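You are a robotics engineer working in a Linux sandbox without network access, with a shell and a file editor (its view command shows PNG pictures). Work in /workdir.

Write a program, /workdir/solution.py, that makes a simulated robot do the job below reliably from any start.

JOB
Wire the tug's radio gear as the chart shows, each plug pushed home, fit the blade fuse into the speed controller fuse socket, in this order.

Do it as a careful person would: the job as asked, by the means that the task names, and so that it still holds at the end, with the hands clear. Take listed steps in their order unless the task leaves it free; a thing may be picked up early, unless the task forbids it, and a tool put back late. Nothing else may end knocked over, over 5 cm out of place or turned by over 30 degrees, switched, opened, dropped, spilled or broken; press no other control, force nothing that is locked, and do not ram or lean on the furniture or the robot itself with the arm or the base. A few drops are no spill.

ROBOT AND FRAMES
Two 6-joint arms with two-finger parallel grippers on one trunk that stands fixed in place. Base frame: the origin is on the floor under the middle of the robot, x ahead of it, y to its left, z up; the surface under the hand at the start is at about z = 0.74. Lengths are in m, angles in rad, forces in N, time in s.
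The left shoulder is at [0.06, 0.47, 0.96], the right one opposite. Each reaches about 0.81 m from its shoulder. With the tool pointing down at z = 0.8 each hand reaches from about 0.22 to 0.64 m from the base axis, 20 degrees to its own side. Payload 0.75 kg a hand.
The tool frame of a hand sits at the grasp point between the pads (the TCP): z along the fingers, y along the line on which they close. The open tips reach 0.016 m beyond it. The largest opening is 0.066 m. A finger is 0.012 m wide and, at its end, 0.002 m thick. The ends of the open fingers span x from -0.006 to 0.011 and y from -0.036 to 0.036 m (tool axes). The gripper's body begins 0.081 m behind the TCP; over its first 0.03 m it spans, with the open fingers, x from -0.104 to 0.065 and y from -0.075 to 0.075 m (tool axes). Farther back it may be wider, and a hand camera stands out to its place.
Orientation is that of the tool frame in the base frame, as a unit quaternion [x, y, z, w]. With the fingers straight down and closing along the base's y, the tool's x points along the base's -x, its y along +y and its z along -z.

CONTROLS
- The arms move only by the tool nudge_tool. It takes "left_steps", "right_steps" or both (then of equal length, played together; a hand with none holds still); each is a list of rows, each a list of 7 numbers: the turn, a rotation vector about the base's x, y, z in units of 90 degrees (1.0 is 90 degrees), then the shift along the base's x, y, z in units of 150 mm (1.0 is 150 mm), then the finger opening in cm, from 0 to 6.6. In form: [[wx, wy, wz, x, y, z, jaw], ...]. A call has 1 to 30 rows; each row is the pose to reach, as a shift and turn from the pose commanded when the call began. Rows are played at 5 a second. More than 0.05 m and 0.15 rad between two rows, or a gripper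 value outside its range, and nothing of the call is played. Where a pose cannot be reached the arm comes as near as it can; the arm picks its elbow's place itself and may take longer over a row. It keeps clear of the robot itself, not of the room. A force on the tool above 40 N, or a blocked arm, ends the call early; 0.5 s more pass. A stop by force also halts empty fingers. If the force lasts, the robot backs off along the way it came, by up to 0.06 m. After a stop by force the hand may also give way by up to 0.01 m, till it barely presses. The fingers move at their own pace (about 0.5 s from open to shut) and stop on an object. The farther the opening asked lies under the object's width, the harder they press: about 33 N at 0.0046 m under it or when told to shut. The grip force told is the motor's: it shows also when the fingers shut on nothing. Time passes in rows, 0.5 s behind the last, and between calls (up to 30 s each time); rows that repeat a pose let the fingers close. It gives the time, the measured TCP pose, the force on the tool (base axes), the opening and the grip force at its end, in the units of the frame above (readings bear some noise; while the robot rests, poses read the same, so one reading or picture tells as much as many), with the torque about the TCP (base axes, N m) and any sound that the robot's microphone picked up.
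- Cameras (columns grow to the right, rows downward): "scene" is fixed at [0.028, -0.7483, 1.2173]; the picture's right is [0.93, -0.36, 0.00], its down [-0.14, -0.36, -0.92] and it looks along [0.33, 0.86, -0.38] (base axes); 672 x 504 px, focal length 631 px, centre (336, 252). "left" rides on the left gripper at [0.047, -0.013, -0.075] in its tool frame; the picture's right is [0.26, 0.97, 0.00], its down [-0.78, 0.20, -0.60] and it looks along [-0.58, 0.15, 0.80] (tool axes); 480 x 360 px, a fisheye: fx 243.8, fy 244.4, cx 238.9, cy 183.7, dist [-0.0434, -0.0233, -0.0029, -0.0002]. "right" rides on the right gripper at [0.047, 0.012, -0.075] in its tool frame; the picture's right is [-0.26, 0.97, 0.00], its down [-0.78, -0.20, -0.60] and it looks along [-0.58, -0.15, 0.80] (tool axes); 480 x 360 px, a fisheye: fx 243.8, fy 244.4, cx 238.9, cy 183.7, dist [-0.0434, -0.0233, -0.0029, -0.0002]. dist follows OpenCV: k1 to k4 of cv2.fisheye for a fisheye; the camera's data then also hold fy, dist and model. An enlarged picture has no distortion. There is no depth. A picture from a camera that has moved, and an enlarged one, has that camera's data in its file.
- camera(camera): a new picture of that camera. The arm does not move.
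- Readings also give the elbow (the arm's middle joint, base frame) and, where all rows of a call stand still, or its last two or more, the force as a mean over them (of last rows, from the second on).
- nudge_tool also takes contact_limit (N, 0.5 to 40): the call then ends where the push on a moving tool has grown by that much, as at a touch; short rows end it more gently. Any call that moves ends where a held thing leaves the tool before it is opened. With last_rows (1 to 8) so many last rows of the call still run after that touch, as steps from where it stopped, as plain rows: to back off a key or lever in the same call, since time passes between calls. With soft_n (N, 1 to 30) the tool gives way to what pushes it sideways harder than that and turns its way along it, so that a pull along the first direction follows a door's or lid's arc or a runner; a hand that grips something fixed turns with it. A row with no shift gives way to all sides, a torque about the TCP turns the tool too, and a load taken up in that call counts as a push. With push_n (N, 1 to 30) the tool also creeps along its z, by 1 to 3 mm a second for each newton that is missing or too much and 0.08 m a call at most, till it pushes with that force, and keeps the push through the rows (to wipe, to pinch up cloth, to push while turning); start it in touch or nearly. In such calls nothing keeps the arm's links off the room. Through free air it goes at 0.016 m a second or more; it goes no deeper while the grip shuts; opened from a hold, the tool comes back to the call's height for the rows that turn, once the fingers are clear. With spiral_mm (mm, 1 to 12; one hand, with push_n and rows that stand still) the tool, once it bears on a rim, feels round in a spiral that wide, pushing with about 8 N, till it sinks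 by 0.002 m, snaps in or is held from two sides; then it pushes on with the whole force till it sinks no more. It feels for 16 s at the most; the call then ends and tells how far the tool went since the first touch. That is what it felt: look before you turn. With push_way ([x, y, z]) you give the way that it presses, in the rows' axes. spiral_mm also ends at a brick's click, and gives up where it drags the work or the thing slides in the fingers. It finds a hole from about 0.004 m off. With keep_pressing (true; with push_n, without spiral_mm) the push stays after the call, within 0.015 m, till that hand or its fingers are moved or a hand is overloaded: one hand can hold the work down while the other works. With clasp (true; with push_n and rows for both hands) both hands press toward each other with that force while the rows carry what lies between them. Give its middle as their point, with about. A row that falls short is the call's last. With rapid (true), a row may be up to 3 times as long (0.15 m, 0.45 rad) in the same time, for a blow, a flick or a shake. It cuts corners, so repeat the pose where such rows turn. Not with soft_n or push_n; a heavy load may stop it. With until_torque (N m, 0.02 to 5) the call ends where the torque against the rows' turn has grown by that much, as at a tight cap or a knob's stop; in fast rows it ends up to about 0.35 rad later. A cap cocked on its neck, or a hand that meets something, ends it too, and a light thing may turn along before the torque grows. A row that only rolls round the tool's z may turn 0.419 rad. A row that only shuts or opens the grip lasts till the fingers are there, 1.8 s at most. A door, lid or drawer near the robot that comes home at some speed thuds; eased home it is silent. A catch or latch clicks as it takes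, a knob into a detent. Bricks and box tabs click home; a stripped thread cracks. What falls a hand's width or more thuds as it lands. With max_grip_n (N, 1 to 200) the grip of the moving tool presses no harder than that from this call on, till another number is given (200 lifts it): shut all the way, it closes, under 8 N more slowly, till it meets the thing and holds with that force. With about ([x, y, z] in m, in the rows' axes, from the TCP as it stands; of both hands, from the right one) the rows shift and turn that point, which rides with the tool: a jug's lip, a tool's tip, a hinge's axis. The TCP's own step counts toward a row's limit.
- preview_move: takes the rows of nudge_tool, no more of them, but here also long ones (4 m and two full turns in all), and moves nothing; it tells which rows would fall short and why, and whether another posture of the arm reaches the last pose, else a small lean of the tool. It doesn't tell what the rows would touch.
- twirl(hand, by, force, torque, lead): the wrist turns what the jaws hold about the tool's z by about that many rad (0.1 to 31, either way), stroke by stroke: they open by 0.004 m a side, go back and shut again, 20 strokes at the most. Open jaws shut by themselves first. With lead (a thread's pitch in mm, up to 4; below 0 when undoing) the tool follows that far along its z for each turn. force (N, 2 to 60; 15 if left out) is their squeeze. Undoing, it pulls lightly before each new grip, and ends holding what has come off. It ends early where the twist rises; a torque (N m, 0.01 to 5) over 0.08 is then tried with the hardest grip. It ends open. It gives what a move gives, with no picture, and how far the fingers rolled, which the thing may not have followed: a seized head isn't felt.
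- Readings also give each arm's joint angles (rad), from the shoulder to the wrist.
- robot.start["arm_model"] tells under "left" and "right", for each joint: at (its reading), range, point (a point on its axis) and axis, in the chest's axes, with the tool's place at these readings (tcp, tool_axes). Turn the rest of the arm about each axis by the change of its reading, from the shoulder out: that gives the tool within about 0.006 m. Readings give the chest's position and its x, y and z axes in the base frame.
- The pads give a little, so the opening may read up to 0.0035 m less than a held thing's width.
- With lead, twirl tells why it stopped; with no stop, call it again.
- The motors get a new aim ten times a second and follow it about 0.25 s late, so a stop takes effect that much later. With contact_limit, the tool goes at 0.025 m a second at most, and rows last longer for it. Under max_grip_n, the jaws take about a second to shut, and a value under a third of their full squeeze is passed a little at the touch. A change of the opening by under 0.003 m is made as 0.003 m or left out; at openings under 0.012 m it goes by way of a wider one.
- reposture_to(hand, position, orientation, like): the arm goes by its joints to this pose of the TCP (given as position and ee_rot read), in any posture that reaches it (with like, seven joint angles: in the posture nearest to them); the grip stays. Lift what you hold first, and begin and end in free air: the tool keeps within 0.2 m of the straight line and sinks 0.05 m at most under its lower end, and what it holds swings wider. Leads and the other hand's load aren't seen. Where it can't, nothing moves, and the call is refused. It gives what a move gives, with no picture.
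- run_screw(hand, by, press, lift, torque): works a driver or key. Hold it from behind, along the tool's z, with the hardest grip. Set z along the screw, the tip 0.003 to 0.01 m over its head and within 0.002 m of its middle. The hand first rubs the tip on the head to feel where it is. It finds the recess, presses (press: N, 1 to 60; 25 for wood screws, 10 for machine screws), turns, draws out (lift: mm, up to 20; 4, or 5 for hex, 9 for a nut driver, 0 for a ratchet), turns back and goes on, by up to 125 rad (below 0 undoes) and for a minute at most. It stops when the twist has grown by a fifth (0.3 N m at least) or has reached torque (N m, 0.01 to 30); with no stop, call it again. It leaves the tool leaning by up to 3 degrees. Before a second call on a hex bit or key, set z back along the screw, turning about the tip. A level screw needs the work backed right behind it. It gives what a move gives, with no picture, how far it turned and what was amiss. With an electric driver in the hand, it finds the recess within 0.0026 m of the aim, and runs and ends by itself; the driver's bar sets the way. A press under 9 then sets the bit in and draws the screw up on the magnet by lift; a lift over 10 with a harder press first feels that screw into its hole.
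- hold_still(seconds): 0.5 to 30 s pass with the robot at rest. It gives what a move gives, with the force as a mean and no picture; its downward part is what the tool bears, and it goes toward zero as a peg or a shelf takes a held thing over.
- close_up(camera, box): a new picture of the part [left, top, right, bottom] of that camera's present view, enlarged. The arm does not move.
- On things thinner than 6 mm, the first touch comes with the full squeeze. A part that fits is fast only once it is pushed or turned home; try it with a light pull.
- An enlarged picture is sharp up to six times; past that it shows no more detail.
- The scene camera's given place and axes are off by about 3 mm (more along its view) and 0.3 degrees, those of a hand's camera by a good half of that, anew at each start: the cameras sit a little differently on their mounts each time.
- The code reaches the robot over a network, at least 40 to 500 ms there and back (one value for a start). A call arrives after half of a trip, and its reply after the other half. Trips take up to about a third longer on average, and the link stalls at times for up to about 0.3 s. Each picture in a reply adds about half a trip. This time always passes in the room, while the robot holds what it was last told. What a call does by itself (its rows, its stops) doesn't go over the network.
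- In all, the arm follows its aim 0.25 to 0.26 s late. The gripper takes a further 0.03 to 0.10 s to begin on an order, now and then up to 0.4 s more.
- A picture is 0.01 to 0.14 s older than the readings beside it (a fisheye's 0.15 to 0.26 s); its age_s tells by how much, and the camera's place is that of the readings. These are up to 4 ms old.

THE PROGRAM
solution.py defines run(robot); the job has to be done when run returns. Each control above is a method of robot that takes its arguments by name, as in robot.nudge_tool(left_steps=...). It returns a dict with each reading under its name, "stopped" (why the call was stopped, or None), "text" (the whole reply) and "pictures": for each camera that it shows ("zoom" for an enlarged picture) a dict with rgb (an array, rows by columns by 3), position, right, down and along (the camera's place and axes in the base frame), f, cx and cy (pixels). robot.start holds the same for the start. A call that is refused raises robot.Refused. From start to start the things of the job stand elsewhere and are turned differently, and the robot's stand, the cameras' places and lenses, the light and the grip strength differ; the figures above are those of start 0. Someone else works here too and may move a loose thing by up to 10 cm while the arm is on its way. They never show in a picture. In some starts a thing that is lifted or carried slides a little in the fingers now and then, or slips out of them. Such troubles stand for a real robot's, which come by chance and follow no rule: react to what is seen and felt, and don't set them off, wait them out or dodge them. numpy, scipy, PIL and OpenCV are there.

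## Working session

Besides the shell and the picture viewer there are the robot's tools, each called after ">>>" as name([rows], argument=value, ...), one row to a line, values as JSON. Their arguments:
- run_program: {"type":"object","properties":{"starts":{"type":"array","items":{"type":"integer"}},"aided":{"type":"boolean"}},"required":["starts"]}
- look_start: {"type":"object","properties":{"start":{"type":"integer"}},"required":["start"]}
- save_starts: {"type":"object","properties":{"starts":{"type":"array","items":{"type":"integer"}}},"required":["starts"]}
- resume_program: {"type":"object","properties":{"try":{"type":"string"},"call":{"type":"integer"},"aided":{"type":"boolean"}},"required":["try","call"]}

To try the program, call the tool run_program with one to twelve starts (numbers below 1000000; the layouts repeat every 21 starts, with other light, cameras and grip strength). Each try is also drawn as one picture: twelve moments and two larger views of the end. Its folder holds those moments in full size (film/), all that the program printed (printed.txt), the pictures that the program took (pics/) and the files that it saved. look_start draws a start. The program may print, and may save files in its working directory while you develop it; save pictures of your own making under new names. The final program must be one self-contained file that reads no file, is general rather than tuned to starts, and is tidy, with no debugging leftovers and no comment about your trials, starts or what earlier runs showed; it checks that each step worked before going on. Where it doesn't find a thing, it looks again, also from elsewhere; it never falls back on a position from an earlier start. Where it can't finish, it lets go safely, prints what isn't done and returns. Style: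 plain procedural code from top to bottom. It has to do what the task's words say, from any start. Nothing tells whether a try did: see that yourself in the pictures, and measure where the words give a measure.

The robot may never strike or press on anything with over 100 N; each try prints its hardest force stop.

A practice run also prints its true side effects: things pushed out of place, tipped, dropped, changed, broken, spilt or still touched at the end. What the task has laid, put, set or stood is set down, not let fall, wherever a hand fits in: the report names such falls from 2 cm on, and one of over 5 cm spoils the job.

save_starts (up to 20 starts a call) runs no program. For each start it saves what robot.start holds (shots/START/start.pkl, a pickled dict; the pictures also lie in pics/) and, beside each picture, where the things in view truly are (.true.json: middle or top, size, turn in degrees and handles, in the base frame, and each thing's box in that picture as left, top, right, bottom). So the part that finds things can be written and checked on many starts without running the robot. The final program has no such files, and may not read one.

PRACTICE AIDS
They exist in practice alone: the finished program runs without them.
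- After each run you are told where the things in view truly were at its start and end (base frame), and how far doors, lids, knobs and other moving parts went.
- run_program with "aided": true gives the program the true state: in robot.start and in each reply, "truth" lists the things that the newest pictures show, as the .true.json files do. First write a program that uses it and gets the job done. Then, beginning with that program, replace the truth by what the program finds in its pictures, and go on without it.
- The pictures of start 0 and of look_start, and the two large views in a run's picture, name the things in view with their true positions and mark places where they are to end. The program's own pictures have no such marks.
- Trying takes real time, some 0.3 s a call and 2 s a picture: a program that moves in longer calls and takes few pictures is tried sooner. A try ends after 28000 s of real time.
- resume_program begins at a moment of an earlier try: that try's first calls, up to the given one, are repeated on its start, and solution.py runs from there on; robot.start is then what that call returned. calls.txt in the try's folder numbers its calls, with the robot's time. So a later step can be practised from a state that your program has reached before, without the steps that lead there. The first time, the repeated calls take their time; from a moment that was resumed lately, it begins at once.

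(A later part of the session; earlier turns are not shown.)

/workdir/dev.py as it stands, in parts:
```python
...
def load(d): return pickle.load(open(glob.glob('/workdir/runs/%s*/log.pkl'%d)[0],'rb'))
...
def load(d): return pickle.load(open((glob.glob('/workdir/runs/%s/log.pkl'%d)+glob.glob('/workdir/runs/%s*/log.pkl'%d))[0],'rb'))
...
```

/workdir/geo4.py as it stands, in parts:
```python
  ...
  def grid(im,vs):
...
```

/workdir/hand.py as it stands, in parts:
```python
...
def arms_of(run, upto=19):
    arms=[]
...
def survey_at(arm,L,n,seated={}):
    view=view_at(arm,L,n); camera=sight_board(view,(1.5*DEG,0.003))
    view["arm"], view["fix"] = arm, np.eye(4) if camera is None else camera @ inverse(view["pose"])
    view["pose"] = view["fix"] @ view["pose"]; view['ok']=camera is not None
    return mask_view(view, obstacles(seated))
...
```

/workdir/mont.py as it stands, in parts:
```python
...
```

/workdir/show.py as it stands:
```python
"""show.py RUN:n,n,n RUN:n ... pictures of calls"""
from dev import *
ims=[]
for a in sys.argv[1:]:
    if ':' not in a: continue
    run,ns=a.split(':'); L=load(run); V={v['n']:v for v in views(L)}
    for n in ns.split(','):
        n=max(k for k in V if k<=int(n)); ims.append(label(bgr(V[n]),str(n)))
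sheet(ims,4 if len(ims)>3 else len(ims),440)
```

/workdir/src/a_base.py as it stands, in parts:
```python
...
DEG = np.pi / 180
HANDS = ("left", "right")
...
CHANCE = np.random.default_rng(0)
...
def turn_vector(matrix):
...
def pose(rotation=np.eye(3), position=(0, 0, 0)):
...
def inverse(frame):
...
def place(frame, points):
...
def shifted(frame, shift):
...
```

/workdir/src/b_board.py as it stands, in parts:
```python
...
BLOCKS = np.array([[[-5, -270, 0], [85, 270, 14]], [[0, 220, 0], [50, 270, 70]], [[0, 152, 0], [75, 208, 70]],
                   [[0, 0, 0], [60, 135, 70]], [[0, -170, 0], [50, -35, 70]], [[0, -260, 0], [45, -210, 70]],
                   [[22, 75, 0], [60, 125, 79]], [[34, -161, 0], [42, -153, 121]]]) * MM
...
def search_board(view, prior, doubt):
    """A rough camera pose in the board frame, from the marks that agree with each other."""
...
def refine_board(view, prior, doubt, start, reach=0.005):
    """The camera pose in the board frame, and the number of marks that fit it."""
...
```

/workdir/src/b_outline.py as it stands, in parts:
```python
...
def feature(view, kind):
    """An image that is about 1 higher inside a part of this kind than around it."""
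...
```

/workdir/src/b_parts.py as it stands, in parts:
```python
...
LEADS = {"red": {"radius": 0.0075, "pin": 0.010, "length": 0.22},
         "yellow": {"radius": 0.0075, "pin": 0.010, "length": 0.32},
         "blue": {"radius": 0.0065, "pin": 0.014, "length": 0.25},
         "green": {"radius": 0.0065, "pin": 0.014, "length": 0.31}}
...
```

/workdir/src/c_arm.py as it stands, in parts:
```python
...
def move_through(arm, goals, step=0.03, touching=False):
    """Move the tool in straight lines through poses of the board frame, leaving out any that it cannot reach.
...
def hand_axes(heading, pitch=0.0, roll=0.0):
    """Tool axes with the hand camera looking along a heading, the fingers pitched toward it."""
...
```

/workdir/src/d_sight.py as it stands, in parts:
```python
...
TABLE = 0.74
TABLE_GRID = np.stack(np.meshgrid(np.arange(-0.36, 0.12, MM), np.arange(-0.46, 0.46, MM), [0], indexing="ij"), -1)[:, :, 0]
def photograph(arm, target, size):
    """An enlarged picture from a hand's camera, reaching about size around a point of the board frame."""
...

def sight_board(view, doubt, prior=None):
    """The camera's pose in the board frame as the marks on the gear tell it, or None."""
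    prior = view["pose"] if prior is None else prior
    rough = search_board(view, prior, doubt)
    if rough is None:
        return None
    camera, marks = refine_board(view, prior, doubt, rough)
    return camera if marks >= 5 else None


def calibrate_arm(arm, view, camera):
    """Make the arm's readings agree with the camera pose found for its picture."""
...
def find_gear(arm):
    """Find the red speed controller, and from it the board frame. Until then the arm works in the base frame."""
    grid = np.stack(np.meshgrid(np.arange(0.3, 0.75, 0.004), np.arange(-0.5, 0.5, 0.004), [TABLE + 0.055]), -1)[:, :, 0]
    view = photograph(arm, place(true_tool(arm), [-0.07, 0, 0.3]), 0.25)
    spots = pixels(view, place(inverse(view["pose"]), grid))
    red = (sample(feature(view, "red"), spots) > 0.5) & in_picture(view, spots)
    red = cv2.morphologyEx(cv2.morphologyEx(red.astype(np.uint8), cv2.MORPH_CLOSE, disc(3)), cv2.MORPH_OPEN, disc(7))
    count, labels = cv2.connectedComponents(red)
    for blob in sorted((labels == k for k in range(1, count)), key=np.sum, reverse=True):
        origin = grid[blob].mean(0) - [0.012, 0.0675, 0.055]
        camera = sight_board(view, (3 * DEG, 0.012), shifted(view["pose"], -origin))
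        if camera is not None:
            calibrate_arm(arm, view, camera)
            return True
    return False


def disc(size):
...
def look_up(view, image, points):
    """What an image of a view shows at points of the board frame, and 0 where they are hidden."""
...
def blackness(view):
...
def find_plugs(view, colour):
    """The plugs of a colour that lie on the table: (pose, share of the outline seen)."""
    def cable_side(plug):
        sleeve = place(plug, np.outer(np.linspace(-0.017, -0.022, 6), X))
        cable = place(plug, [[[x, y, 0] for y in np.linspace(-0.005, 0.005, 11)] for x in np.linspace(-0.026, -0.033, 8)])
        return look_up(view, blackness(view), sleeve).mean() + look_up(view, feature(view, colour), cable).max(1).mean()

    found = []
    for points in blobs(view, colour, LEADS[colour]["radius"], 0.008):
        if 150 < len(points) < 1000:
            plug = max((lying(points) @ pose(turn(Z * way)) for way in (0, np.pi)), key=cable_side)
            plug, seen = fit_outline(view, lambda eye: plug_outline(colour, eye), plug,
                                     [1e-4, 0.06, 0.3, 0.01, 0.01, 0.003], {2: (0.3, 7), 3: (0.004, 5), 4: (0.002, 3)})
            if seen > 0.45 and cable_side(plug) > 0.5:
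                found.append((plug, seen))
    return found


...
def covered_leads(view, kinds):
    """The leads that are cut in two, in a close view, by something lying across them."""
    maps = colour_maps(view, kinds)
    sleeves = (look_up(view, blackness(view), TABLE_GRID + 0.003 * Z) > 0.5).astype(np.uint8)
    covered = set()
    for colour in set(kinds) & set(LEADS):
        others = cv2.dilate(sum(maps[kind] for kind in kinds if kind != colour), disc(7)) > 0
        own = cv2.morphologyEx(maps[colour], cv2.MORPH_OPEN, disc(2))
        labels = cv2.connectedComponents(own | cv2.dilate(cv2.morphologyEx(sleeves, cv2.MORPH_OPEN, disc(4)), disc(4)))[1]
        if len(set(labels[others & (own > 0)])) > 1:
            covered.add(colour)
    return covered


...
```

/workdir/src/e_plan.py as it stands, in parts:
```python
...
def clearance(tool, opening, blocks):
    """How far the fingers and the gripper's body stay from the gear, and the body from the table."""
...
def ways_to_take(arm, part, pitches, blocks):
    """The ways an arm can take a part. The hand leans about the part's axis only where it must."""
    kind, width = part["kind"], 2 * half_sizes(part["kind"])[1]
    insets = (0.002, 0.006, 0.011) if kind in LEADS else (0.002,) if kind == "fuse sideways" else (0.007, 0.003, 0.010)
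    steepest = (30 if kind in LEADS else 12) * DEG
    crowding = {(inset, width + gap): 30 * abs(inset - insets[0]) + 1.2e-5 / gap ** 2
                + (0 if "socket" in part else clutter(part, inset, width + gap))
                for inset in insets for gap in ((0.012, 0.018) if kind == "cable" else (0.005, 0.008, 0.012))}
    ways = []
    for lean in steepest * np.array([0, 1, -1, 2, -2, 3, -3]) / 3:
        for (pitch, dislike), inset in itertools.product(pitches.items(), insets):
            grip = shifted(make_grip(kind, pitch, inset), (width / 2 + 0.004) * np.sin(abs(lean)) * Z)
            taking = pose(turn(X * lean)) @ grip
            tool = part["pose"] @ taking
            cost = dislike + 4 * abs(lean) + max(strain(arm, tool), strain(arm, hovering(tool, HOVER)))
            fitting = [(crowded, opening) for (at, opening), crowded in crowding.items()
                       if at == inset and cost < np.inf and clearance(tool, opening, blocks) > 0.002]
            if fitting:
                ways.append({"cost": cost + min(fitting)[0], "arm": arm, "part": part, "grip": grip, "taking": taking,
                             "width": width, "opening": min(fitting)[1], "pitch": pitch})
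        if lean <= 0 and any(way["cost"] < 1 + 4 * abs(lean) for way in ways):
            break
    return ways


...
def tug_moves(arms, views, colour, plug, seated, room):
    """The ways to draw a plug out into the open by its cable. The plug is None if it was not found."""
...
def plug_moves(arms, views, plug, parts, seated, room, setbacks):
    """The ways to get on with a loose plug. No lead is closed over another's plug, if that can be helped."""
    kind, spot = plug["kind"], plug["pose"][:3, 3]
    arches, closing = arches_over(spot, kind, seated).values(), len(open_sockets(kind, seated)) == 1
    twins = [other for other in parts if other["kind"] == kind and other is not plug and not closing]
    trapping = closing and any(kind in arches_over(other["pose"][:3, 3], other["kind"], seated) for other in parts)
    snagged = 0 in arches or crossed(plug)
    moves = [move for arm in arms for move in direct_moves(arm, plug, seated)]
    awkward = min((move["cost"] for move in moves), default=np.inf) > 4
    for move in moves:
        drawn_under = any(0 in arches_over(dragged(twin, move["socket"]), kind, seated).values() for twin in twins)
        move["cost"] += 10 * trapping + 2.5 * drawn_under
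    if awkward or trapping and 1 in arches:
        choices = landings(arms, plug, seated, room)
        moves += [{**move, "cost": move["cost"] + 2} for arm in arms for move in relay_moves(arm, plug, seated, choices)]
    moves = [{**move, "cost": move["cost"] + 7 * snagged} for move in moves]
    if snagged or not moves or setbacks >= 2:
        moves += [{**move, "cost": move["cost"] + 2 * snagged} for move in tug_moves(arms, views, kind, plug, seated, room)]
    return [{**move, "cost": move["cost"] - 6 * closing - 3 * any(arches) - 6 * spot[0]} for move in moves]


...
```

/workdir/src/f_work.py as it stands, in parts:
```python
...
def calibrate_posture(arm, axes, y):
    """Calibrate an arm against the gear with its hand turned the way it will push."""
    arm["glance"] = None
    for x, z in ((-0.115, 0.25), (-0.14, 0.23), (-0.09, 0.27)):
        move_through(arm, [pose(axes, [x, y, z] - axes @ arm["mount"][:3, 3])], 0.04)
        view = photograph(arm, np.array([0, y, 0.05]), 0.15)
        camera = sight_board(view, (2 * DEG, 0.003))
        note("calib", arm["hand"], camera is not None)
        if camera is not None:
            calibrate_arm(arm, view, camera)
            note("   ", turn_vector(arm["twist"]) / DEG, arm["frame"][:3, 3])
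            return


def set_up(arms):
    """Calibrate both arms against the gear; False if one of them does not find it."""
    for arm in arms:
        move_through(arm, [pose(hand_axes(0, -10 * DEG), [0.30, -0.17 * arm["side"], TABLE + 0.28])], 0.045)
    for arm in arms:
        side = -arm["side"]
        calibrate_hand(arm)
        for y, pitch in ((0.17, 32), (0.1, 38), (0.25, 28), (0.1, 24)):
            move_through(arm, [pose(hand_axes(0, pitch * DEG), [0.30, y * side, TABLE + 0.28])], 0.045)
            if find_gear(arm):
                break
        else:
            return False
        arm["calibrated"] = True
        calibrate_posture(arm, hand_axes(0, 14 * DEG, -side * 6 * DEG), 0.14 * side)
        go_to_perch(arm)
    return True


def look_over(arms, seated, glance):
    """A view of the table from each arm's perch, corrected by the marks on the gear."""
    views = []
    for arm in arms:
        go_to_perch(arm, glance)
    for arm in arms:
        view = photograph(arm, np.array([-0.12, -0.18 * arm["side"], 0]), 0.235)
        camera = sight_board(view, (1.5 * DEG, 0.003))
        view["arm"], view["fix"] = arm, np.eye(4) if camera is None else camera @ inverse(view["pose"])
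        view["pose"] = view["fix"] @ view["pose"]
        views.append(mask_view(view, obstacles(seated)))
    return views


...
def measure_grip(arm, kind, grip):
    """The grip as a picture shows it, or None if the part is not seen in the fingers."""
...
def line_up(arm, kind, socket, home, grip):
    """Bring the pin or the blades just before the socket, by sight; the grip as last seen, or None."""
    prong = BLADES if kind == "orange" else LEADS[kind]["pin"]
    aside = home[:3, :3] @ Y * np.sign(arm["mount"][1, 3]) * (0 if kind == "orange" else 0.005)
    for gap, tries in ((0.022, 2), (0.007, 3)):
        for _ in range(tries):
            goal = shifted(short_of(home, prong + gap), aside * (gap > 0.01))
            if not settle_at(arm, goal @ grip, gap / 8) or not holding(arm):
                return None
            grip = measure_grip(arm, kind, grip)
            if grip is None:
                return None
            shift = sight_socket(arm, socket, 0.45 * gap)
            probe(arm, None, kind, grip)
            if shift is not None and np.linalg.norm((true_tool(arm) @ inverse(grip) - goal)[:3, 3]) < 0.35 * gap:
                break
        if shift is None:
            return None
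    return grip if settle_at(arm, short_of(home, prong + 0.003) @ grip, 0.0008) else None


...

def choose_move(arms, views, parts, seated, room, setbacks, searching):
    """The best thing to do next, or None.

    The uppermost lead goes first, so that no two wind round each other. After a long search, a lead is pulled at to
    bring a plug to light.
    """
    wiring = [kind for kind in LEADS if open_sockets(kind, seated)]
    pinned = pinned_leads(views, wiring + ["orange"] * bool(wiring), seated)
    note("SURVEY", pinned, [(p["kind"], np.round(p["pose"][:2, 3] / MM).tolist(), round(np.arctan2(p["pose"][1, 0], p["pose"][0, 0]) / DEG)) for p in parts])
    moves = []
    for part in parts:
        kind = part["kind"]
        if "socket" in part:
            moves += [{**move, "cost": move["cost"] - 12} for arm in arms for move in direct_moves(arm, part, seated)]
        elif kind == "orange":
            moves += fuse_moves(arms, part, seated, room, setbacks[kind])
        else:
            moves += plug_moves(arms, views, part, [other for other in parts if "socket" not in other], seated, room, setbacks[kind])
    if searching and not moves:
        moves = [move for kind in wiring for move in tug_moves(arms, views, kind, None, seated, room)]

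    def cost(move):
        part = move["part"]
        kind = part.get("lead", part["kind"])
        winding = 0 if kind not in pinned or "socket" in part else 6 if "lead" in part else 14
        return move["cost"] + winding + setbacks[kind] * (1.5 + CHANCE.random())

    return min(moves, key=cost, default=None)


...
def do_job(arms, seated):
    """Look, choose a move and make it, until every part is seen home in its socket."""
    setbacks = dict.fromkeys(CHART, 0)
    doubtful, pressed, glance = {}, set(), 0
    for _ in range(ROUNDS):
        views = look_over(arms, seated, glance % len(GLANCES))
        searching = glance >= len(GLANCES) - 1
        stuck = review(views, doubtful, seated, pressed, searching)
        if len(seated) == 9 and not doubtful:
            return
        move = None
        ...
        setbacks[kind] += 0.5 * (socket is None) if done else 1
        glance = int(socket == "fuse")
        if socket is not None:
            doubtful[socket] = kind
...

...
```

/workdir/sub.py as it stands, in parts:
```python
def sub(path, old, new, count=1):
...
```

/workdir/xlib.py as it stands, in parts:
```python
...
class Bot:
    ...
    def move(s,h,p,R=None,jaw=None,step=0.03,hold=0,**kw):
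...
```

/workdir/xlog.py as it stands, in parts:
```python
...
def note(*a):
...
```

```bash
cd /workdir && cat > grips.py <<'E'
import re,sys,glob
import numpy as np
nums=lambda s: np.array(re.findall(r'-?\d+\.?\d*(?:e-?\d+)?',s),float)
rows=[]
for d in sorted(sum((glob.glob('/workdir/runs/%s*'%p) for p in sys.argv[1:]),[])):
    T=open(d+'/notes.txt').read().split('\n'); cur=None
    for l in T:
        w=l.split()
        if len(w)<2: continue
        if w[1]=='MOVE': cur=dict(run=d[-11:],n=w[0],hand=w[2],kind=w[3],res=[])
        elif cur is None: continue
        elif w[1]=='grip': cur.update(pitch=float(w[4]),inset=float(w[6]),lean=float(w[-1]))
        elif w[1]=='down': cur['down']=nums(l)[1:]
        elif w[1]=='held' and 'held' not in cur: cur['held']=nums(l)[1:]; rows.append(cur)
        elif w[1]=='RESULT': cur['res'].append(w[-1][0])
for r in rows:
    if r['kind']=='orange': print(r['run'],r['n'],r['hand'],r['pitch'],r['inset'],'->',round(r['inset']-r['held'][3],1),'down',r['down'],'held',r['held'][[1,3,5]],r['res'])
P=[r for r in rows if r['kind']!='orange']
h=np.array([r['held'] for r in P]); print(len(P),'plugs held mean',h.mean(0).round(1),'sd',h.std(0).round(1),h.min(0).round(1),h.max(0).round(1))
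for r in P:
    if r['res']!=['T']: print(r['run'],r['n'],r['hand'],r['kind'],r['pitch'],r['inset'],'->',round(r['inset']-r['held'][3],1),'down',r['down'],'held',r['held'][[1,3,5]],r['res'])
E
python3 grips.py 027 029 030
```

```text
/027_start0 [484] left 37.0 7.0 -> 7.9 down [-1.3 -1.  -0.9] held [ 0.2935 -0.9    -1.2   ] ['T']
027_start12 [464] left 42.0 7.0 -> 4.7 down [ 0.5  0.2 -2.1] held [ 3.8  2.3 -3.7] ['T']
/027_start2 [474] left 37.0 7.0 -> 8.6 down [-0.8253 -0.9461  0.1711] held [ 0.0852 -1.6    -2.7   ] ['T']
/029_start1 [695] left 42.0 3.0 -> 2.9 down [-1.3  0.5 -0.1] held [-0.9478  0.0598 -0.9338] ['T']
029_start13 [520] left 37.0 10.0 -> 8.0 down [ 0.5 -0.3 -2.4] held [ 0.6446  2.     -2.9   ] ['T']
029_start17 [488] right 37.0 10.0 -> 9.4 down [-0.8 -0.2 -1.2] held [-0.7233  0.6    -1.5   ] ['F', 'F', 'F']
029_start17 [593] right 42.0 10.0 -> 9.8 down [ 0.1  0.5 -1.7] held [-0.3532  0.2373 -0.7546] ['F', 'F', 'F']
029_start17 [692] right 42.0 10.0 -> 10.8 down [-0.3 -0.6 -1.2] held [-0.775  -0.7757 -0.7924] ['F', 'F', 'F']
029_start17 [799] right 42.0 10.0 -> 10.3 down [-0.7 -0.3 -1.1] held [-0.5055 -0.2508 -0.6654] ['F', 'F', 'F']
029_start17 [906] right 42.0 10.0 -> 11.1 down [-1.4 -0.1 -1. ] held [-0.2327 -1.1    -0.9   ] ['F', 'F', 'F']
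029_start17 [1011] right 42.0 10.0 -> 8.8 down [-0.5 -0.5 -1.7] held [-0.7047  1.2    -0.8   ] ['F', 'F', 'F']
029_start17 [1114] right 42.0 10.0 -> 9.4 down [-0.4 -0.8 -1.5] held [-0.5628  0.6452 -0.6787] ['F', 'F', 'F']
029_start17 [1224] right 37.0 7.0 -> 4.9 down [-0.4 -0.5 -1.4] held [ 0.0509  2.1    -2.2   ] ['F', 'F', 'F']
029_start17 [1323] right 37.0 3.0 -> 4.0 down [ 0.0222  0.2299 -0.9878] held [-0.1806 -1.     -0.8   ] ['F', 'F', 'F']
029_start17 [1425] right 42.0 10.0 -> 10.9 down [-0.7841 -0.0378 -0.8595] held [-0.5995 -0.8647 -0.6673] ['F', 'F', 'F']
029_start17 [1551] right 42.0 3.0 -> 4.4 down [-1.7 -1.5 -0.4] held [-0.8162 -1.4    -1.1   ] ['F', 'F', 'F']
029_start17 [1653] right 42.0 7.0 -> 7.2 down [-0.8 -1.1 -1.1] held [-0.3125 -0.1857 -0.7728] ['F', 'F', 'F']
029_start17 [1751] right 42.0 3.0 -> 2.0 down [ 0.6 -0.4 -1.4] held [-1.2     0.9583 -0.8299] ['F', 'F', 'F']
029_start17 [1861] right 37.0 10.0 -> 10.5 down [-0.6 -0.8 -1.2] held [-0.3735 -0.525  -0.9055] ['F', 'F', 'F']
029_start17 [1970] right 37.0 3.0 -> 2.4 down [ 0.4  0.5 -1.4] held [-0.7206  0.5874 -0.7867] ['F', 'F', 'F']
029_start17 [2074] right 42.0 7.0 -> 6.8 down [-0.4  0.9 -1.4] held [ 1.4  0.2 -2.6] ['F', 'F', 'F']
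029_start17 [2179] right 42.0 10.0 -> 8.8 down [-0.5  0.4 -1.1] held [-1.   1.2 -1. ] ['F', 'F', 'F']
029_start17 [2280] right 37.0 10.0 -> 10.0 down [-0.  -0.3 -1.2] held [-0.9043  0.0033 -0.5776] ['F', 'F', 'F']
029_start17 [2386] right 42.0 7.0 -> 7.8 down [-0.3 -0.7 -1. ] held [ 2.5 -0.8 -4.2] ['F', 'F']
029_start17 [2477] right 37.0 3.0 -> 3.1 down [ 0.1  0.1 -1.1] held [-0.7127 -0.1063 -0.8754] ['F', 'F', 'F']
029_start17 [2590] right 42.0 7.0 -> 7.2 down [-0.2 -0.6 -1.3] held [-0.6313 -0.2103 -0.6867] ['F', 'F', 'F']
029_start17 [2696] right 37.0 3.0 -> 3.2 down [ 0.  -0.6 -1.5] held [-0.5983 -0.159  -0.7894] ['F', 'F', 'F']
029_start17 [2793] right 42.0 3.0 -> 3.7 down [-1.3 -0.6 -0.6] held [ 1.9 -0.7 -2.7] ['F', 'F', 'F']
029_start17 [2898] right 42.0 3.0 -> 2.7 down [-0.6 -1.4 -1.4] held [-0.8936  0.3    -1.4   ] ['F', 'F', 'F']
029_start17 [2995] right 42.0 3.0 -> 3.1 down [-0.8 -1.9 -1.4] held [-0.807  -0.0859 -0.9822] ['F', 'F', 'F']
029_start17 [3120] right 42.0 7.0 -> 7.9 down [-0.8 -1.3 -1.2] held [-0.362  -0.9173 -0.8049] ['F', 'F', 'F']
029_start17 [3221] right 42.0 10.0 -> 7.9 down [-1.4 -0.3 -1. ] held [-1.1  2.1 -1.7] ['F']
029_start17 [3292] right 42.0 10.0 -> 9.1 down [-1.7 -0.5 -0.5] held [-0.8683  0.9    -3.3   ] ['F', 'F', 'F']
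029_start17 [3403] right 42.0 7.0 -> 7.3 down [-0.6  0.7 -1.6] held [-0.272  -0.3378 -0.6883] ['F', 'F', 'F']
029_start18 [478] left 37.0 7.0 -> 5.1 down [ 1.3 -1.6 -2.7] held [ 0.0469  1.9    -0.9   ] ['F', 'T']
/029_start5 [627] left 37.0 10.0 -> 9.7 down [-0.4  0.8 -2.4] held [ 0.293  0.3   -1.   ] ['F', 'T']
/029_start8 [616] right 42.0 10.0 -> 9.6 down [-0.6 -1.1 -1.7] held [-0.2018  0.4    -1.9   ] ['T']
030_start19 [550] right 37.0 3.0 -> 2.6 down [-0.3 -1.8 -0.3] held [-0.8313  0.3851 -0.9041] ['T']
030_start20 [534] left 42.0 10.0 -> 15.4 down [-3.1  0.9 -0.9] held [ 2.  -5.4 -1.5] ['F', 'F', 'F']
030_start20 [725] left 42.0 7.0 -> 13.9 down [-3.8  1.3  0.5] held [ 1.8 -6.9 -1. ] ['F', 'T']
/030_start4 [603] left 42.0 7.0 -> 10.2 down [-2.8 -0.7  0.7] held [ 0.6317 -3.2    -0.9   ] ['T']
/030_start6 [507] left 37.0 7.0 -> 9.2 down [-0.6  2.3 -0.9] held [ 0.0036 -2.2    -1.3   ] ['T']
/030_start7 [526] left 37.0 3.0 -> 3.4 down [-0.498   0.4475 -0.8156] held [ 0.0226 -0.4    -1.2   ] ['T']
/030_start9 [621] right 42.0 7.0 -> 11.0 down [-3.5 -0.7  1.5] held [-0.1449 -4.     -1.1   ] ['T']
152 plugs held mean [ 0.  -0.2 -0.  -0.2  0.  -1.2  0.8] sd [0.  1.2 0.5 1.5 0.3 0.9 0.1] [-0.  -4.2 -1.3 -4.2 -0.7 -4.8  0.5] [-0.   4.   1.5  4.1  0.7  1.7  1. ]
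/029_start1 [149] left blue 28.0 2.0 -> 3.9 down [-0.3  0.7  1. ] held [ 0.34 -1.9  -1.1 ] ['F', 'T']
/029_start3 [123] right blue 12.0 2.0 -> 0.7 down [ 0.5 -0.7 -1.9] held [-2.3  1.3 -0.5] ['F', 'F', 'T']
/029_start3 [488] left yellow 12.0 6.0 -> 5.7 down [ 0.   0.  -4.3] held [-0.6721  0.3    -3.    ] []
/029_start4 [131] left blue 20.0 2.0 -> 1.1 down [ 0.2 -0.3 -3.2] held [ 0.1727  0.9    -2.8   ] ['F', 'F', 'T']
/030_start3 [423] left yellow 12.0 6.0 -> 7.4 down [-1.1 -1.3 -1.6] held [ 1.2 -1.4 -1. ] []
/030_start4 [472] right green 12.0 2.0 -> 1.0 down [ 0.9 -0.1 -2.2] held [ 0.1841  1.     -1.4   ] ['F', 'F', 'T']
/030_start7 [93] right blue 20.0 11.0 -> 11.8 down [-0.9  1.1 -1.8] held [-0.2265 -0.8268 -0.9002] ['F', 'T']
```

```bash
cd /workdir && python3 pushes.py 030 | awk '$0 ~ /\| F/ || $0 !~ /sw 0 /' | grep -v orange | cut -c1-130; sed -n '/^\[472\]/,/^\[590\]/p' runs/030_start4/notes.txt | grep "push\|RESULT\|ENTER\|stopped" | cut -c1-100 | awk 'NR<24 || NR>40'
```

```text
030_17 [80] r blue SIGNAL r 8.0 p 12.5 | T n 24 F 17.0 sw 3  | [-1.9 0.2 1.6] [-2.8 -0.1 1.4] tilt 89 est 89.4
030_19 [381] r green CH1 r 0.0 p 12.6 | T n 24 F 17.0 sw 1  | [-1.6 0.6 1.4] [-3. 0.9 0.6] tilt 89 est 89.3
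/030_4 [170] l blue SIGNAL r -16.0 p 19.2 | T n 25 F 16.5 sw 2  | [-2.5 -1.1 2.3] [-3. -0.8 2.8] tilt 89 est 89.2
/030_4 [388] l yellow MOTOR r 0.0 p 28.5 | T n 23 F 16.2 sw 4  | [-1.1 -0.7 1.7] [-2.4 -1.1 1.8] tilt 90 est 89.3
/030_4 [493] r green CH1 r 16.0 p 11.9 | F n 20 F 15.2 sw 0 STOP | [-1.3 -0.1 1.7] [-1.6 -0. 1.5] tilt 90 est 89.2
/030_4 [530] r green CH1 r 16.0 p 10.5 | F n 17 F 12.2 sw 0 STOP | [-1.2 0.5 1.6] [-1.8 -0. 1.8] tilt 92 est 89.3
/030_6 [464] l blue SIGNAL r -16.0 p 21.2 | T n 26 F 17.0 sw 3  | [-1.3 1.2 1.1] [-0.7 0.9 1.4] tilt 88 est 89.4
/030_7 [118] r blue SIGNAL r 16.0 p 19.4 | F n 24 F 17.0 sw 0 STOP | [-1.8 0. 1.8] [-1.9 -0.1 2.6] tilt 89 est 89.3
[493] ENTER green CH1 roll 16.0 pitch 11.9
[495]   push 0 0.0 [-12.7  -0.2  -0.9] [-2. -0. -6.]
[496]   push 1.2 0.0 [-10.9  -1.3   0.4] [ 8. 10. -6.]
[497]   push 0.75 0.0 [-9.8 -1.1  0.1] [-16. -15.   4.]
[498]   push 0.75 0.0 [-9.7 -0.9 -0.1] [-16. -15.   4.]
[499]   push 2.0 0.0 [-9.4 -0.7 -0.2] [-16. -14.   5.]
[500]   push 3.2 0.0 [-8.  -0.6 -0.6] [-5. -4.  4.]
[501]   push 3.2 0.0 [-7.7 -0.6 -0.6] [-18. -12.   2.]
[502]   push 4.5 0.0 [-6.1 -1.  -0.4] [-12.  -7.   3.]
[503]   push 4.0 0.0 [-4.9 -0.4 -0.6] [-16. -11.   2.]
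[504]   push 4.0 0.0 [-4.7 -0.3 -0.4] [-16. -10.  -0.]
[505]   push 5.2 0.0 [-4.2 -0.7 -0.3] [-16. -10.   3.]
[506]   push 5.2 0.0 [-3.9 -0.6 -0.4] [-22. -14.   3.]
[507]   push 6.5 0.0 [-3.5 -0.7 -0.2] [-18. -10.   2.]
[508]   push 7.8 0.0 [-3.4 -0.6 -0.2] [-22. -14.  -1.]
[509]   push 9.0 0.0 [-3.3 -0.7 -0.2] [-16.  -6.  -0.]
[510]   push 10.2 0.0 [-3.3 -0.7 -0.1] [-13.  -2.  -6.]
[511]   push 11.5 0.0 [-3.2 -0.6 -0. ] [-18.  -6.  -6.]
[512]   push 12.8 0.0 [-3.2 -0.7  0.2] [-13.  -1.  -8.]
[513]   push 14.0 0.0 [-3.1 -0.6  0.1] [-12.  -0.   1.]
[514]    <514> stopped in row 2 (right hand): the force on the tool passed its limit at 40 N (the re
[514]   push 15.2 0.0 [-2.4 -0.3 -0.7] [-2. -2.  1.]
[515] RESULT green CH1 False
[548]    <548> stopped in row 2 (right hand): the force on the tool passed its limit at 40 N (the re
[548]   push 12.2 0.0 [-2.1 -1.3 -1.2] [-3. -4.  3.]
[549] RESULT green CH1 False
[564] ENTER green CH1 roll 16.0 pitch 8.1
[566]   push 0 0.0 [-11.7   0.7  -0.5] [-4. -2. -7.]
[567]   push 0 0.0 [-10.7   0.4   0.5] [ 8.  7. -4.]
[568]   push 0 0.0 [-10.5   0.2   0.3] [-12. -10.   5.]
[569]   push 1.2 0.0 [-10.4   0.2   0.2] [-11.  -9.   5.]
[570]   push 2.5 0.0 [-9.8 -0.2  0.3] [-17. -12.   3.]
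[571]   push 2.5 0.0 [-9.6 -0.1  0.3] [-16. -11.   3.]
[572]   push 3.8 0.0 [-7.7  0.1  0.2] [-1.  2.  4.]
[573]   push 3.2 0.0 [-7.6  0.2  0.1] [-11.  -6.   6.]
[574]   push 4.5 0.0 [-5.5  0.1  0. ] [-17. -12.   2.]
[575]   push 4.0 0.0 [-5.2  0.   0.2] [-19. -15.   4.]
[576]   push 5.2 0.0 [-4.2  0.   0.2] [-10.  -6.   5.]
[577]   push 5.2 0.0 [-4.1  0.   0.2] [-19. -13.   4.]
[578]   push 6.5 0.0 [-4.   0.   0.2] [-23. -15.   3.]
[579]   push 7.8 0.0 [-3.8  0.   0.1] [-21. -12.   4.]
[580]   push 9.0 0.0 [-3.6  0.2  0.1] [-13.  -3.   4.]
[581]   push 10.2 0.0 [-3.   0.3 -0.1] [-29. -17.   2.]
[582]   push 10.2 0.0 [-2.8  0.3 -0.1] [-25. -14.   1.]
[583]   push 11.5 0.0 [-2.6  0.5  0.1] [-26. -13.  -0.]
[584]   push 12.8 0.0 [-2.2  0.4  0.2] [-21.  -8.  -1.]
[585]   push 14.0 0.0 [-0.5  0.2  1. ] [-24.  -8.  -4.]
[586]   push 13.5 0.0 [1.8 0.1 0.6] [-33. -18.   2.]
[588] RESULT green CH1 True
```

```bash
cd /workdir && grep "SURVEY" runs/030_start9/notes.txt | cut -c1-200 | sed -n '8,11p;20,26p'; ./py surv.py 030_start9 350 420 2>&1 | tail -3; cp tmp/a.png tmp/b.png; ./py show.py 030_start9:408,409,410,411,413,490,505,540; python3 -c "
import cv2,numpy as np
a=cv2.imread('tmp/a.png');b=cv2.imread('tmp/b.png');b=cv2.resize(b,(a.shape[1],b.shape[0]*a.shape[1]//b.shape[1]));cv2.imwrite('tmp/a.png',np.vstack([b,a]))"
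```

```text
[360] SURVEY set() [('yellow', [-266.0, 84.0], 101), ('yellow', [-144.0, -255.0], -70), ('yellow', [-68.0, -413.0], -59), ('orange', [12.0, 337.0], -179)]
[411] SURVEY set() [('yellow', [-68.0, -412.0], -61), ('orange', [12.0, 337.0], -179)]
[417] SURVEY set() [('yellow', [-68.0, -412.0], -61), ('orange', [12.0, 337.0], -179)]
[423] SURVEY set() [('yellow', [-68.0, -413.0], -59), ('orange', [12.0, 337.0], -179)]
[481] SURVEY set() [('yellow', [-68.0, -413.0], -60), ('orange', [12.0, 337.0], -179)]
[488] SURVEY set() [('yellow', [-305.0, 146.0], 106), ('yellow', [-68.0, -413.0], -59), ('orange', [12.0, 337.0], -179)]
[508] SURVEY set() [('yellow', [-305.0, 146.0], 107), ('yellow', [-68.0, -413.0], -59), ('orange', [11.0, 338.0], -179)]
[525] SURVEY set() [('yellow', [-273.0, 118.0], 125), ('yellow', [-68.0, -413.0], -59), ('orange', [12.0, 337.0], -179)]
[543] SURVEY set() [('yellow', [-232.0, 103.0], 141), ('yellow', [-68.0, -413.0], -59), ('orange', [12.0, 337.0], -179)]
[600] SURVEY set() [('orange', [10.0, 337.0], -179)]
[621] SURVEY set() [('orange', [-184.0, 241.0], 90)]
```

View /workdir/tmp/a.png

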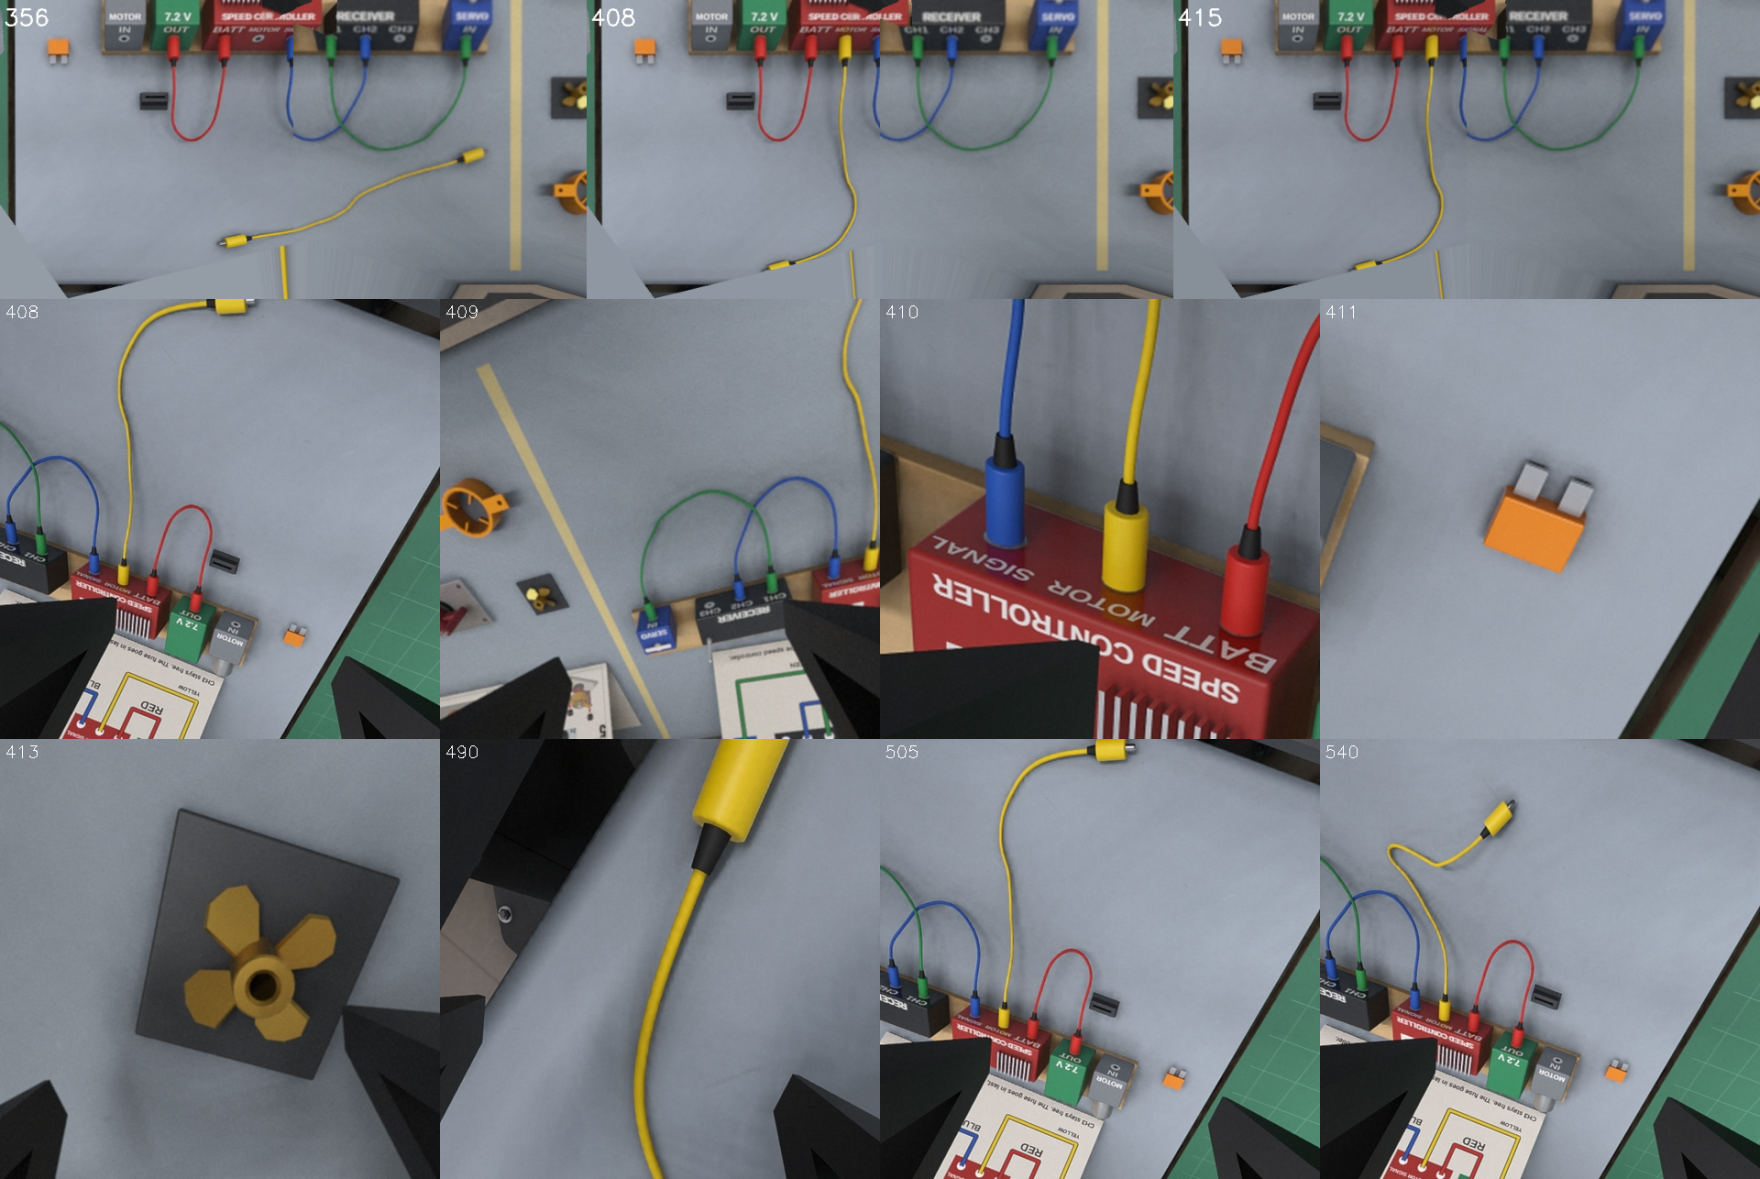

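```bash
cd /workdir && cat > t26.py <<'E'
from hand import *
import dev,os
rows=[]
for run in sys.argv[1:]:
    L=load(run); A=arms_of(run)
    def wide(n): return n<len(L) and L[n]['name']=='close_up' and L[n]['kw']['box'][2]-L[n]['kw']['box'][0]>150
    last=-100
    for n in range(1,len(L)):
        if wide(n) and wide(n+1) and L[n]['kw']['camera']=='left' and L[n+1]['kw']['camera']=='right' and n>last+15:
            last=n
            for k,h in enumerate(HANDS):
                view=survey_at(A[h],L,n+k)
                yo=round(-A['right']['frame'][1,3]/0.05)*0.05
                for colour in LEADS:
                    T=[np.array(t['centre'])-[0.515,yo,0.74] for e in L[n:n+2] for t in e.get('truth',[]) if t['name']==colour+' plug']
                    for plug,seen in find_plugs(view,colour):
                        sleeve = place(plug, np.outer(np.linspace(-0.017, -0.022, 6), X))
                        cable = place(plug, [[[x, y, 0] for y in np.linspace(-0.005, 0.005, 11)] for x in np.linspace(-0.026, -0.033, 8)])
                        side = place(plug, [[[x, y, 0] for y in (-0.012,0.012)] for x in np.linspace(-0.02, 0.012, 8)])
                        d=min([np.linalg.norm((t-plug[:3,3])[:2]) for t in T],default=1)
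                        if plug[0,3]>-0.03 and abs(plug[1,3])<0.27: continue
                        rows.append((run,n+k,colour,np.round(plug[:2,3]*1000),d<0.015,round(seen,2),round(float(look_up(view,blackness(view),sleeve).mean()),2),round(float(look_up(view,feature(view,colour),cable).max(1).mean()),2),round(float(look_up(view,blackness(view),side).mean()),2)))
print(len(rows))
for r in rows:
    if not r[4] or r[5]<0.6 or r[7]<0.3 or r[8]>0.2: print(*r)
E
(./py t26.py 030_start9 030_start3 030_start4 > tmp/o1 &  ./py t26.py 030_start7 030_start19 030_start20 030_start6 > tmp/o2; wait); cat tmp/o1 tmp/o2 | cut -c5- | head -70
```

```text
start9 16 yellow [ -68. -413.] False 0.51 0.84 0.0 0.2
start9 37 yellow [ -68. -413.] False 0.53 0.91 0.0 0.19
start9 96 yellow [ -68. -413.] False 0.53 0.85 0.0 0.2
start9 154 yellow [ -68. -413.] False 0.53 0.82 0.0 0.18
start9 207 yellow [ -68. -413.] False 0.53 0.89 0.0 0.22
start9 260 yellow [ -68. -413.] False 0.52 0.78 0.0 0.19
start9 309 yellow [ -68. -413.] False 0.57 0.8 0.0 0.18
start9 357 yellow [ -68. -413.] False 0.53 0.73 0.0 0.19
start9 409 yellow [ -68. -412.] False 0.54 0.79 0.0 0.19
start9 428 yellow [ -68. -412.] False 0.52 0.83 0.0 0.19
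start9 447 yellow [ -68. -413.] False 0.54 0.88 0.0 0.19
start9 467 yellow [ -68. -412.] False 0.52 0.67 0.0 0.19
start9 486 yellow [ -68. -413.] False 0.53 0.85 0.0 0.18
start9 506 yellow [ -68. -413.] False 0.51 0.74 0.0 0.19
start9 523 yellow [ -68. -413.] False 0.56 0.75 0.0 0.18
start9 541 yellow [ -68. -413.] False 0.52 0.78 0.0 0.19
start9 591 yellow [ -68. -413.] False 0.54 0.85 0.0 0.19
start9 620 yellow [ -68. -413.] False 0.54 0.83 0.0 0.19
start3 462 yellow [-208.   71.] True 0.98 1.0 0.25 0.0
start3 573 yellow [ -67. -414.] False 0.48 0.82 0.0 0.19
start4 15 green [-83. 220.] True 0.97 0.98 0.88 0.31
start4 39 green [-83. 220.] True 0.97 0.98 0.93 0.31
start4 89 green [-83. 219.] True 0.95 0.97 0.95 0.31
start4 142 green [-82. 219.] True 0.94 0.97 0.88 0.31
start4 202 green [-83. 219.] True 0.92 0.97 0.9 0.31
start4 257 green [-82. 219.] True 0.91 0.98 0.62 0.31
start4 311 green [-83. 219.] True 0.71 0.98 0.61 0.31

start19 351 green [-236.   14.] True 0.94 0.94 0.07 0.0
start19 352 green [-236.   14.] True 0.94 0.97 0.05 0.0
start19 600 yellow [ -68. -415.] False 0.48 0.81 0.0 0.23
start6 568 yellow [ -67. -416.] False 0.46 0.79 0.0 0.18
```

```bash
cd /workdir && rm -rf old/v4 && cp -r src old/v4 && cat sub.py && python3 - <<'E'
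from sub import *
sub('src/d_sight.py','''def sight_board(view, doubt, prior=None):
    """The camera's pose in the board frame as the marks on the gear tell it, or None."""
    prior = view["pose"] if prior is None else prior
    rough = search_board(view, prior, doubt)
    if rough is None:
        return None
    camera, marks = refine_board(view, prior, doubt, rough)
    return camera if marks >= 5 else None
''','''def sight_board(view, prior, doubt):
    """The camera's pose in the board frame as the marks on the gear tell it, and the number of marks that fit."""
    rough = search_board(view, prior, doubt)
    return (prior, 0) if rough is None else refine_board(view, prior, doubt, rough)
''')
sub('src/d_sight.py','''        origin = grid[blob].mean(0) - [0.012, 0.0675, 0.055]
        camera = sight_board(view, (3 * DEG, 0.012), shifted(view["pose"], -origin))
        if camera is not None:
            calibrate_arm(arm, view, camera)
''','''        origin = grid[blob].mean(0) - [0.012, 0.0675, 0.055]
        priors = [shifted(view["pose"], y * Y - origin) for y in (0, -0.03, 0.03)]
        camera, marks = max((sight_board(view, prior, (3 * DEG, 0.012)) for prior in priors), key=lambda fit: fit[1])
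        note("gear", arm["hand"], marks)
        if marks >= 11:
            calibrate_arm(arm, view, refine_board(view, pose(view["pose"][:3, :3], camera[:3, 3]), (3 * DEG, 0.03), camera)[0])
''')
sub('src/d_sight.py','''    def cable_side(plug):
''','''    def cable_side(plug):
        """From 0 to 2: how much of a black sleeve and of a cable shows behind a plug."""
''')
sub('src/d_sight.py','if seen > 0.45 and cable_side(plug) > 0.5:','if cable_side(plug) > 0.5 and seen > 0.85 - 0.2 * cable_side(plug):')
sub('src/d_sight.py','''        others = cv2.dilate(sum(maps[kind] for kind in kinds if kind != colour), disc(7)) > 0
        own = cv2.morphologyEx(maps[colour], cv2.MORPH_OPEN, disc(2))
        labels = cv2.connectedComponents(own | cv2.dilate(cv2.morphologyEx(sleeves, cv2.MORPH_OPEN, disc(4)), disc(4)))[1]
        if len(set(labels[others & (own > 0)])) > 1:
''','''        others = sum(maps[kind] for kind in kinds if kind != colour)
        own = cv2.morphologyEx(maps[colour], cv2.MORPH_OPEN, disc(2))
        pieces = cv2.connectedComponents(own | sleeves & (cv2.dilate(others, disc(3)) == 0))[1]
        if len(set(pieces[cv2.dilate(others, disc(7)) > 0]) & set(pieces[own > 0])) > 1:
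''')
sub('src/d_sight.py','''    sleeves = (look_up(view, blackness(view), TABLE_GRID + 0.003 * Z) > 0.5).astype(np.uint8)
''','''    black = (look_up(view, blackness(view), TABLE_GRID + 0.003 * Z) > 0.5).astype(np.uint8)
    sleeves = cv2.dilate(cv2.morphologyEx(black, cv2.MORPH_OPEN, disc(3)), disc(5))
''')
sub('src/f_work.py','''    """Calibrate an arm against the gear with its hand turned the way it will push."""''','''    """Calibrate an arm against the gear with its hand turned the way it will push; True if that worked."""''')
sub('src/f_work.py','''        camera = sight_board(view, (2 * DEG, 0.003))
        note("calib", arm["hand"], camera is not None)
        if camera is not None:
            calibrate_arm(arm, view, camera)
            note("   ", turn_vector(arm["twist"]) / DEG, arm["frame"][:3, 3])
            return
''','''        camera, marks = sight_board(view, view["pose"], (2 * DEG, 0.003))
        note("calib", arm["hand"], marks >= 6, marks)
        if marks >= 6:
            calibrate_arm(arm, view, camera)
            note("   ", turn_vector(arm["twist"]) / DEG, arm["frame"][:3, 3])
            return True
    return False
''')
sub('src/f_work.py','''            move_through(arm, [pose(hand_axes(0, pitch * DEG), [0.30, y * side, TABLE + 0.28])], 0.045)
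            if find_gear(arm):
                break
        else:
            return False
        arm["calibrated"] = True
        calibrate_posture(arm, hand_axes(0, 14 * DEG, -side * 6 * DEG), 0.14 * side)
''','''            arm["frame"], arm["twist"] = np.eye(4), np.eye(4)
            move_through(arm, [pose(hand_axes(0, pitch * DEG), [0.30, y * side, TABLE + 0.28])], 0.045)
            if find_gear(arm) and calibrate_posture(arm, hand_axes(0, 14 * DEG, -side * 6 * DEG), 0.14 * side):
                break
        else:
            return False
        arm["calibrated"] = True
''')
sub('src/f_work.py','''        view = photograph(arm, np.array([-0.12, -0.18 * arm["side"], 0]), 0.235)
        camera = sight_board(view, (1.5 * DEG, 0.003))
        view["arm"], view["fix"] = arm, np.eye(4) if camera is None else camera @ inverse(view["pose"])
''','''        view = photograph(arm, np.array([-0.135, -0.18 * arm["side"], 0]), 0.25)
        camera, marks = sight_board(view, view["pose"], (1.5 * DEG, 0.003))
        note("  marks", arm["hand"], marks)
        view["arm"], view["fix"] = arm, camera @ inverse(view["pose"]) if marks >= 5 else np.eye(4)
''')
sub('src/f_work.py','''            grip = measure_grip(arm, kind, grip)
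            if grip is None:
''','''            grip = measure_grip(arm, kind, grip)
            if grip is None or clearance(home @ grip, arm["width"], BLOCKS) < 0.0005:
''')
sub('src/e_plan.py','else (0.007, 0.003, 0.010)','else (0.005, 0.002, 0.008)')
sub('src/e_plan.py','''    return [{**move, "cost": move["cost"] - 6 * closing - 3 * any(arches) - 6 * spot[0]} for move in moves]''','''    uppermost = closing and list(seated.values())[-1] == kind
    urgency = 6 * closing + 3 * uppermost + 3 * any(arches) + 6 * spot[0]
    return [{**move, "cost": move["cost"] - urgency} for move in moves]''')
sub('src/f_work.py','''def choose_move(arms, views, parts, seated, room, setbacks, searching):
    """The best thing to do next, or None.

    The uppermost lead goes first, so that no two wind round each other. After a long search, a lead is pulled at to
    bring a plug to light.
    """
''','''def choose_move(arms, views, parts, seated, room, setbacks, failures, searching):
    """The best thing to do next, or None.

    The uppermost lead goes first, so that no two wind round each other. What has failed at a spot is put off. After a
    long search, a lead is pulled at to bring a plug to light.
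    """
''')
sub('src/f_work.py','''    if searching and not moves:
        moves = [move for kind in wiring for move in tug_moves(arms, views, kind, None, seated, room)]

    def cost(move):
        part = move["part"]
        kind = part.get("lead", part["kind"])
        winding = 0 if kind not in pinned or "socket" in part else 6 if "lead" in part else 14
        return move["cost"] + winding + setbacks[kind] * (1.5 + CHANCE.random())

    return min(moves, key=cost, default=None)
''','''    if searching:
        moves += [{**move, "cost": move["cost"] + 5} for kind in wiring for move in tug_moves(arms, views, kind, None, seated, room)]

    def failed(move):
        return sum(np.linalg.norm((move["part"]["pose"] - spot)[:2, 3]) < 0.015 for spot in failures)

    def cost(move):
        part = move["part"]
        kind = part.get("lead", part["kind"])
        winding = 0 if kind not in pinned or "socket" in part else 6 if "lead" in part else 14
        return move["cost"] + winding + 2 * failed(move) + setbacks[kind] * (1 + CHANCE.random())

    return min((move for move in moves if searching or failed(move) < 3), key=cost, default=None)
''')
sub('src/f_work.py','doubtful, pressed, glance = {}, set(), 0','doubtful, pressed, failures, glance = {}, set(), [], 0')
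sub('src/f_work.py','room, setbacks, searching)\n        if move is None','room, setbacks, failures, searching)\n        if move is None')
sub('src/f_work.py','''        glance = int(socket == "fuse")
''','''        failures += [] if done else [part["pose"]]
        glance = int(socket == "fuse")
''')
sub('hand.py','''camera=sight_board(view,(1.5*DEG,0.003))''','''camera,marks=sight_board(view,view['pose'],(1.5*DEG,0.003)); camera=camera if marks>=5 else None''')
E
grep -n "sight_board" src/*.py; sed -i 's/grep -v "land /grep -v "land \\|  marks [a-z]* [0-9][0-9]\\|  marks [a-z]* [7-9]\\|gear [a-z]* [12][0-9]/; s/\[0-9\]\[0-9\]\\|  marks/[0-9][0-9]\\|  marks/; s/\[12\]\[0-9\]\\|  push/[12][0-9]\\|  push/' ev; cat ev
```

```text
def sub(path, old, new, count=1):
    path = '/workdir/src/' + path
    s = open(path).read(); assert old in s, (path, old[:60]); open(path, 'w').write(s.replace(old, new, count))
def between(path, first, last, new):
    """Replace from the start of first up to (not including) last."""
    path = '/workdir/src/' + path
    s = open(path).read(); a = s.index(first); b = s.index(last, a + 1) if last else len(s)
    open(path, 'w').write(s[:a] + new + s[b:])
src/d_sight.py:40:def sight_board(view, doubt, prior=None):
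src/d_sight.py:68:        camera = sight_board(view, (3 * DEG, 0.012), shifted(view["pose"], -origin))
src/f_work.py:30:        camera = sight_board(view, (2 * DEG, 0.003))
src/f_work.py:64:        camera = sight_board(view, (1.5 * DEG, 0.003))
#!/bin/bash
# short event list of a run
grep -v "land \|  marks [a-z]* [0-9][0-9]\|  marks [a-z]* [7-9]\|gear [a-z]* [12][0-9]\|  push \|held \|  socket \|truth-est\|^\[[0-9]*\]     \[" /workdir/runs/$1/notes.txt | grep -v "SURVEY\|again\|down \|shut \|fuses\|ENTER\|heard: snap'\]$\|calib .* True\|grip .* width 0.0\(1\|29\|03\).* lean 0.0\|RESULT .* True\|inspect .* -\?0\.[0-9] \(0\.[5-9]\|1\)" | cut -c1-${2:-110}Traceback (most recent call last):
  File "<stdin>", line 2, in <module>
  File "/workdir/sub.py", line 3, in sub
    s = open(path).read(); assert old in s, (path, old[:60]); open(path, 'w').write(s.replace(old, new, count))
        ~~~~^^^^^^
FileNotFoundError: [Errno 2] No such file or directory: '/workdir/src/src/d_sight.py'
```

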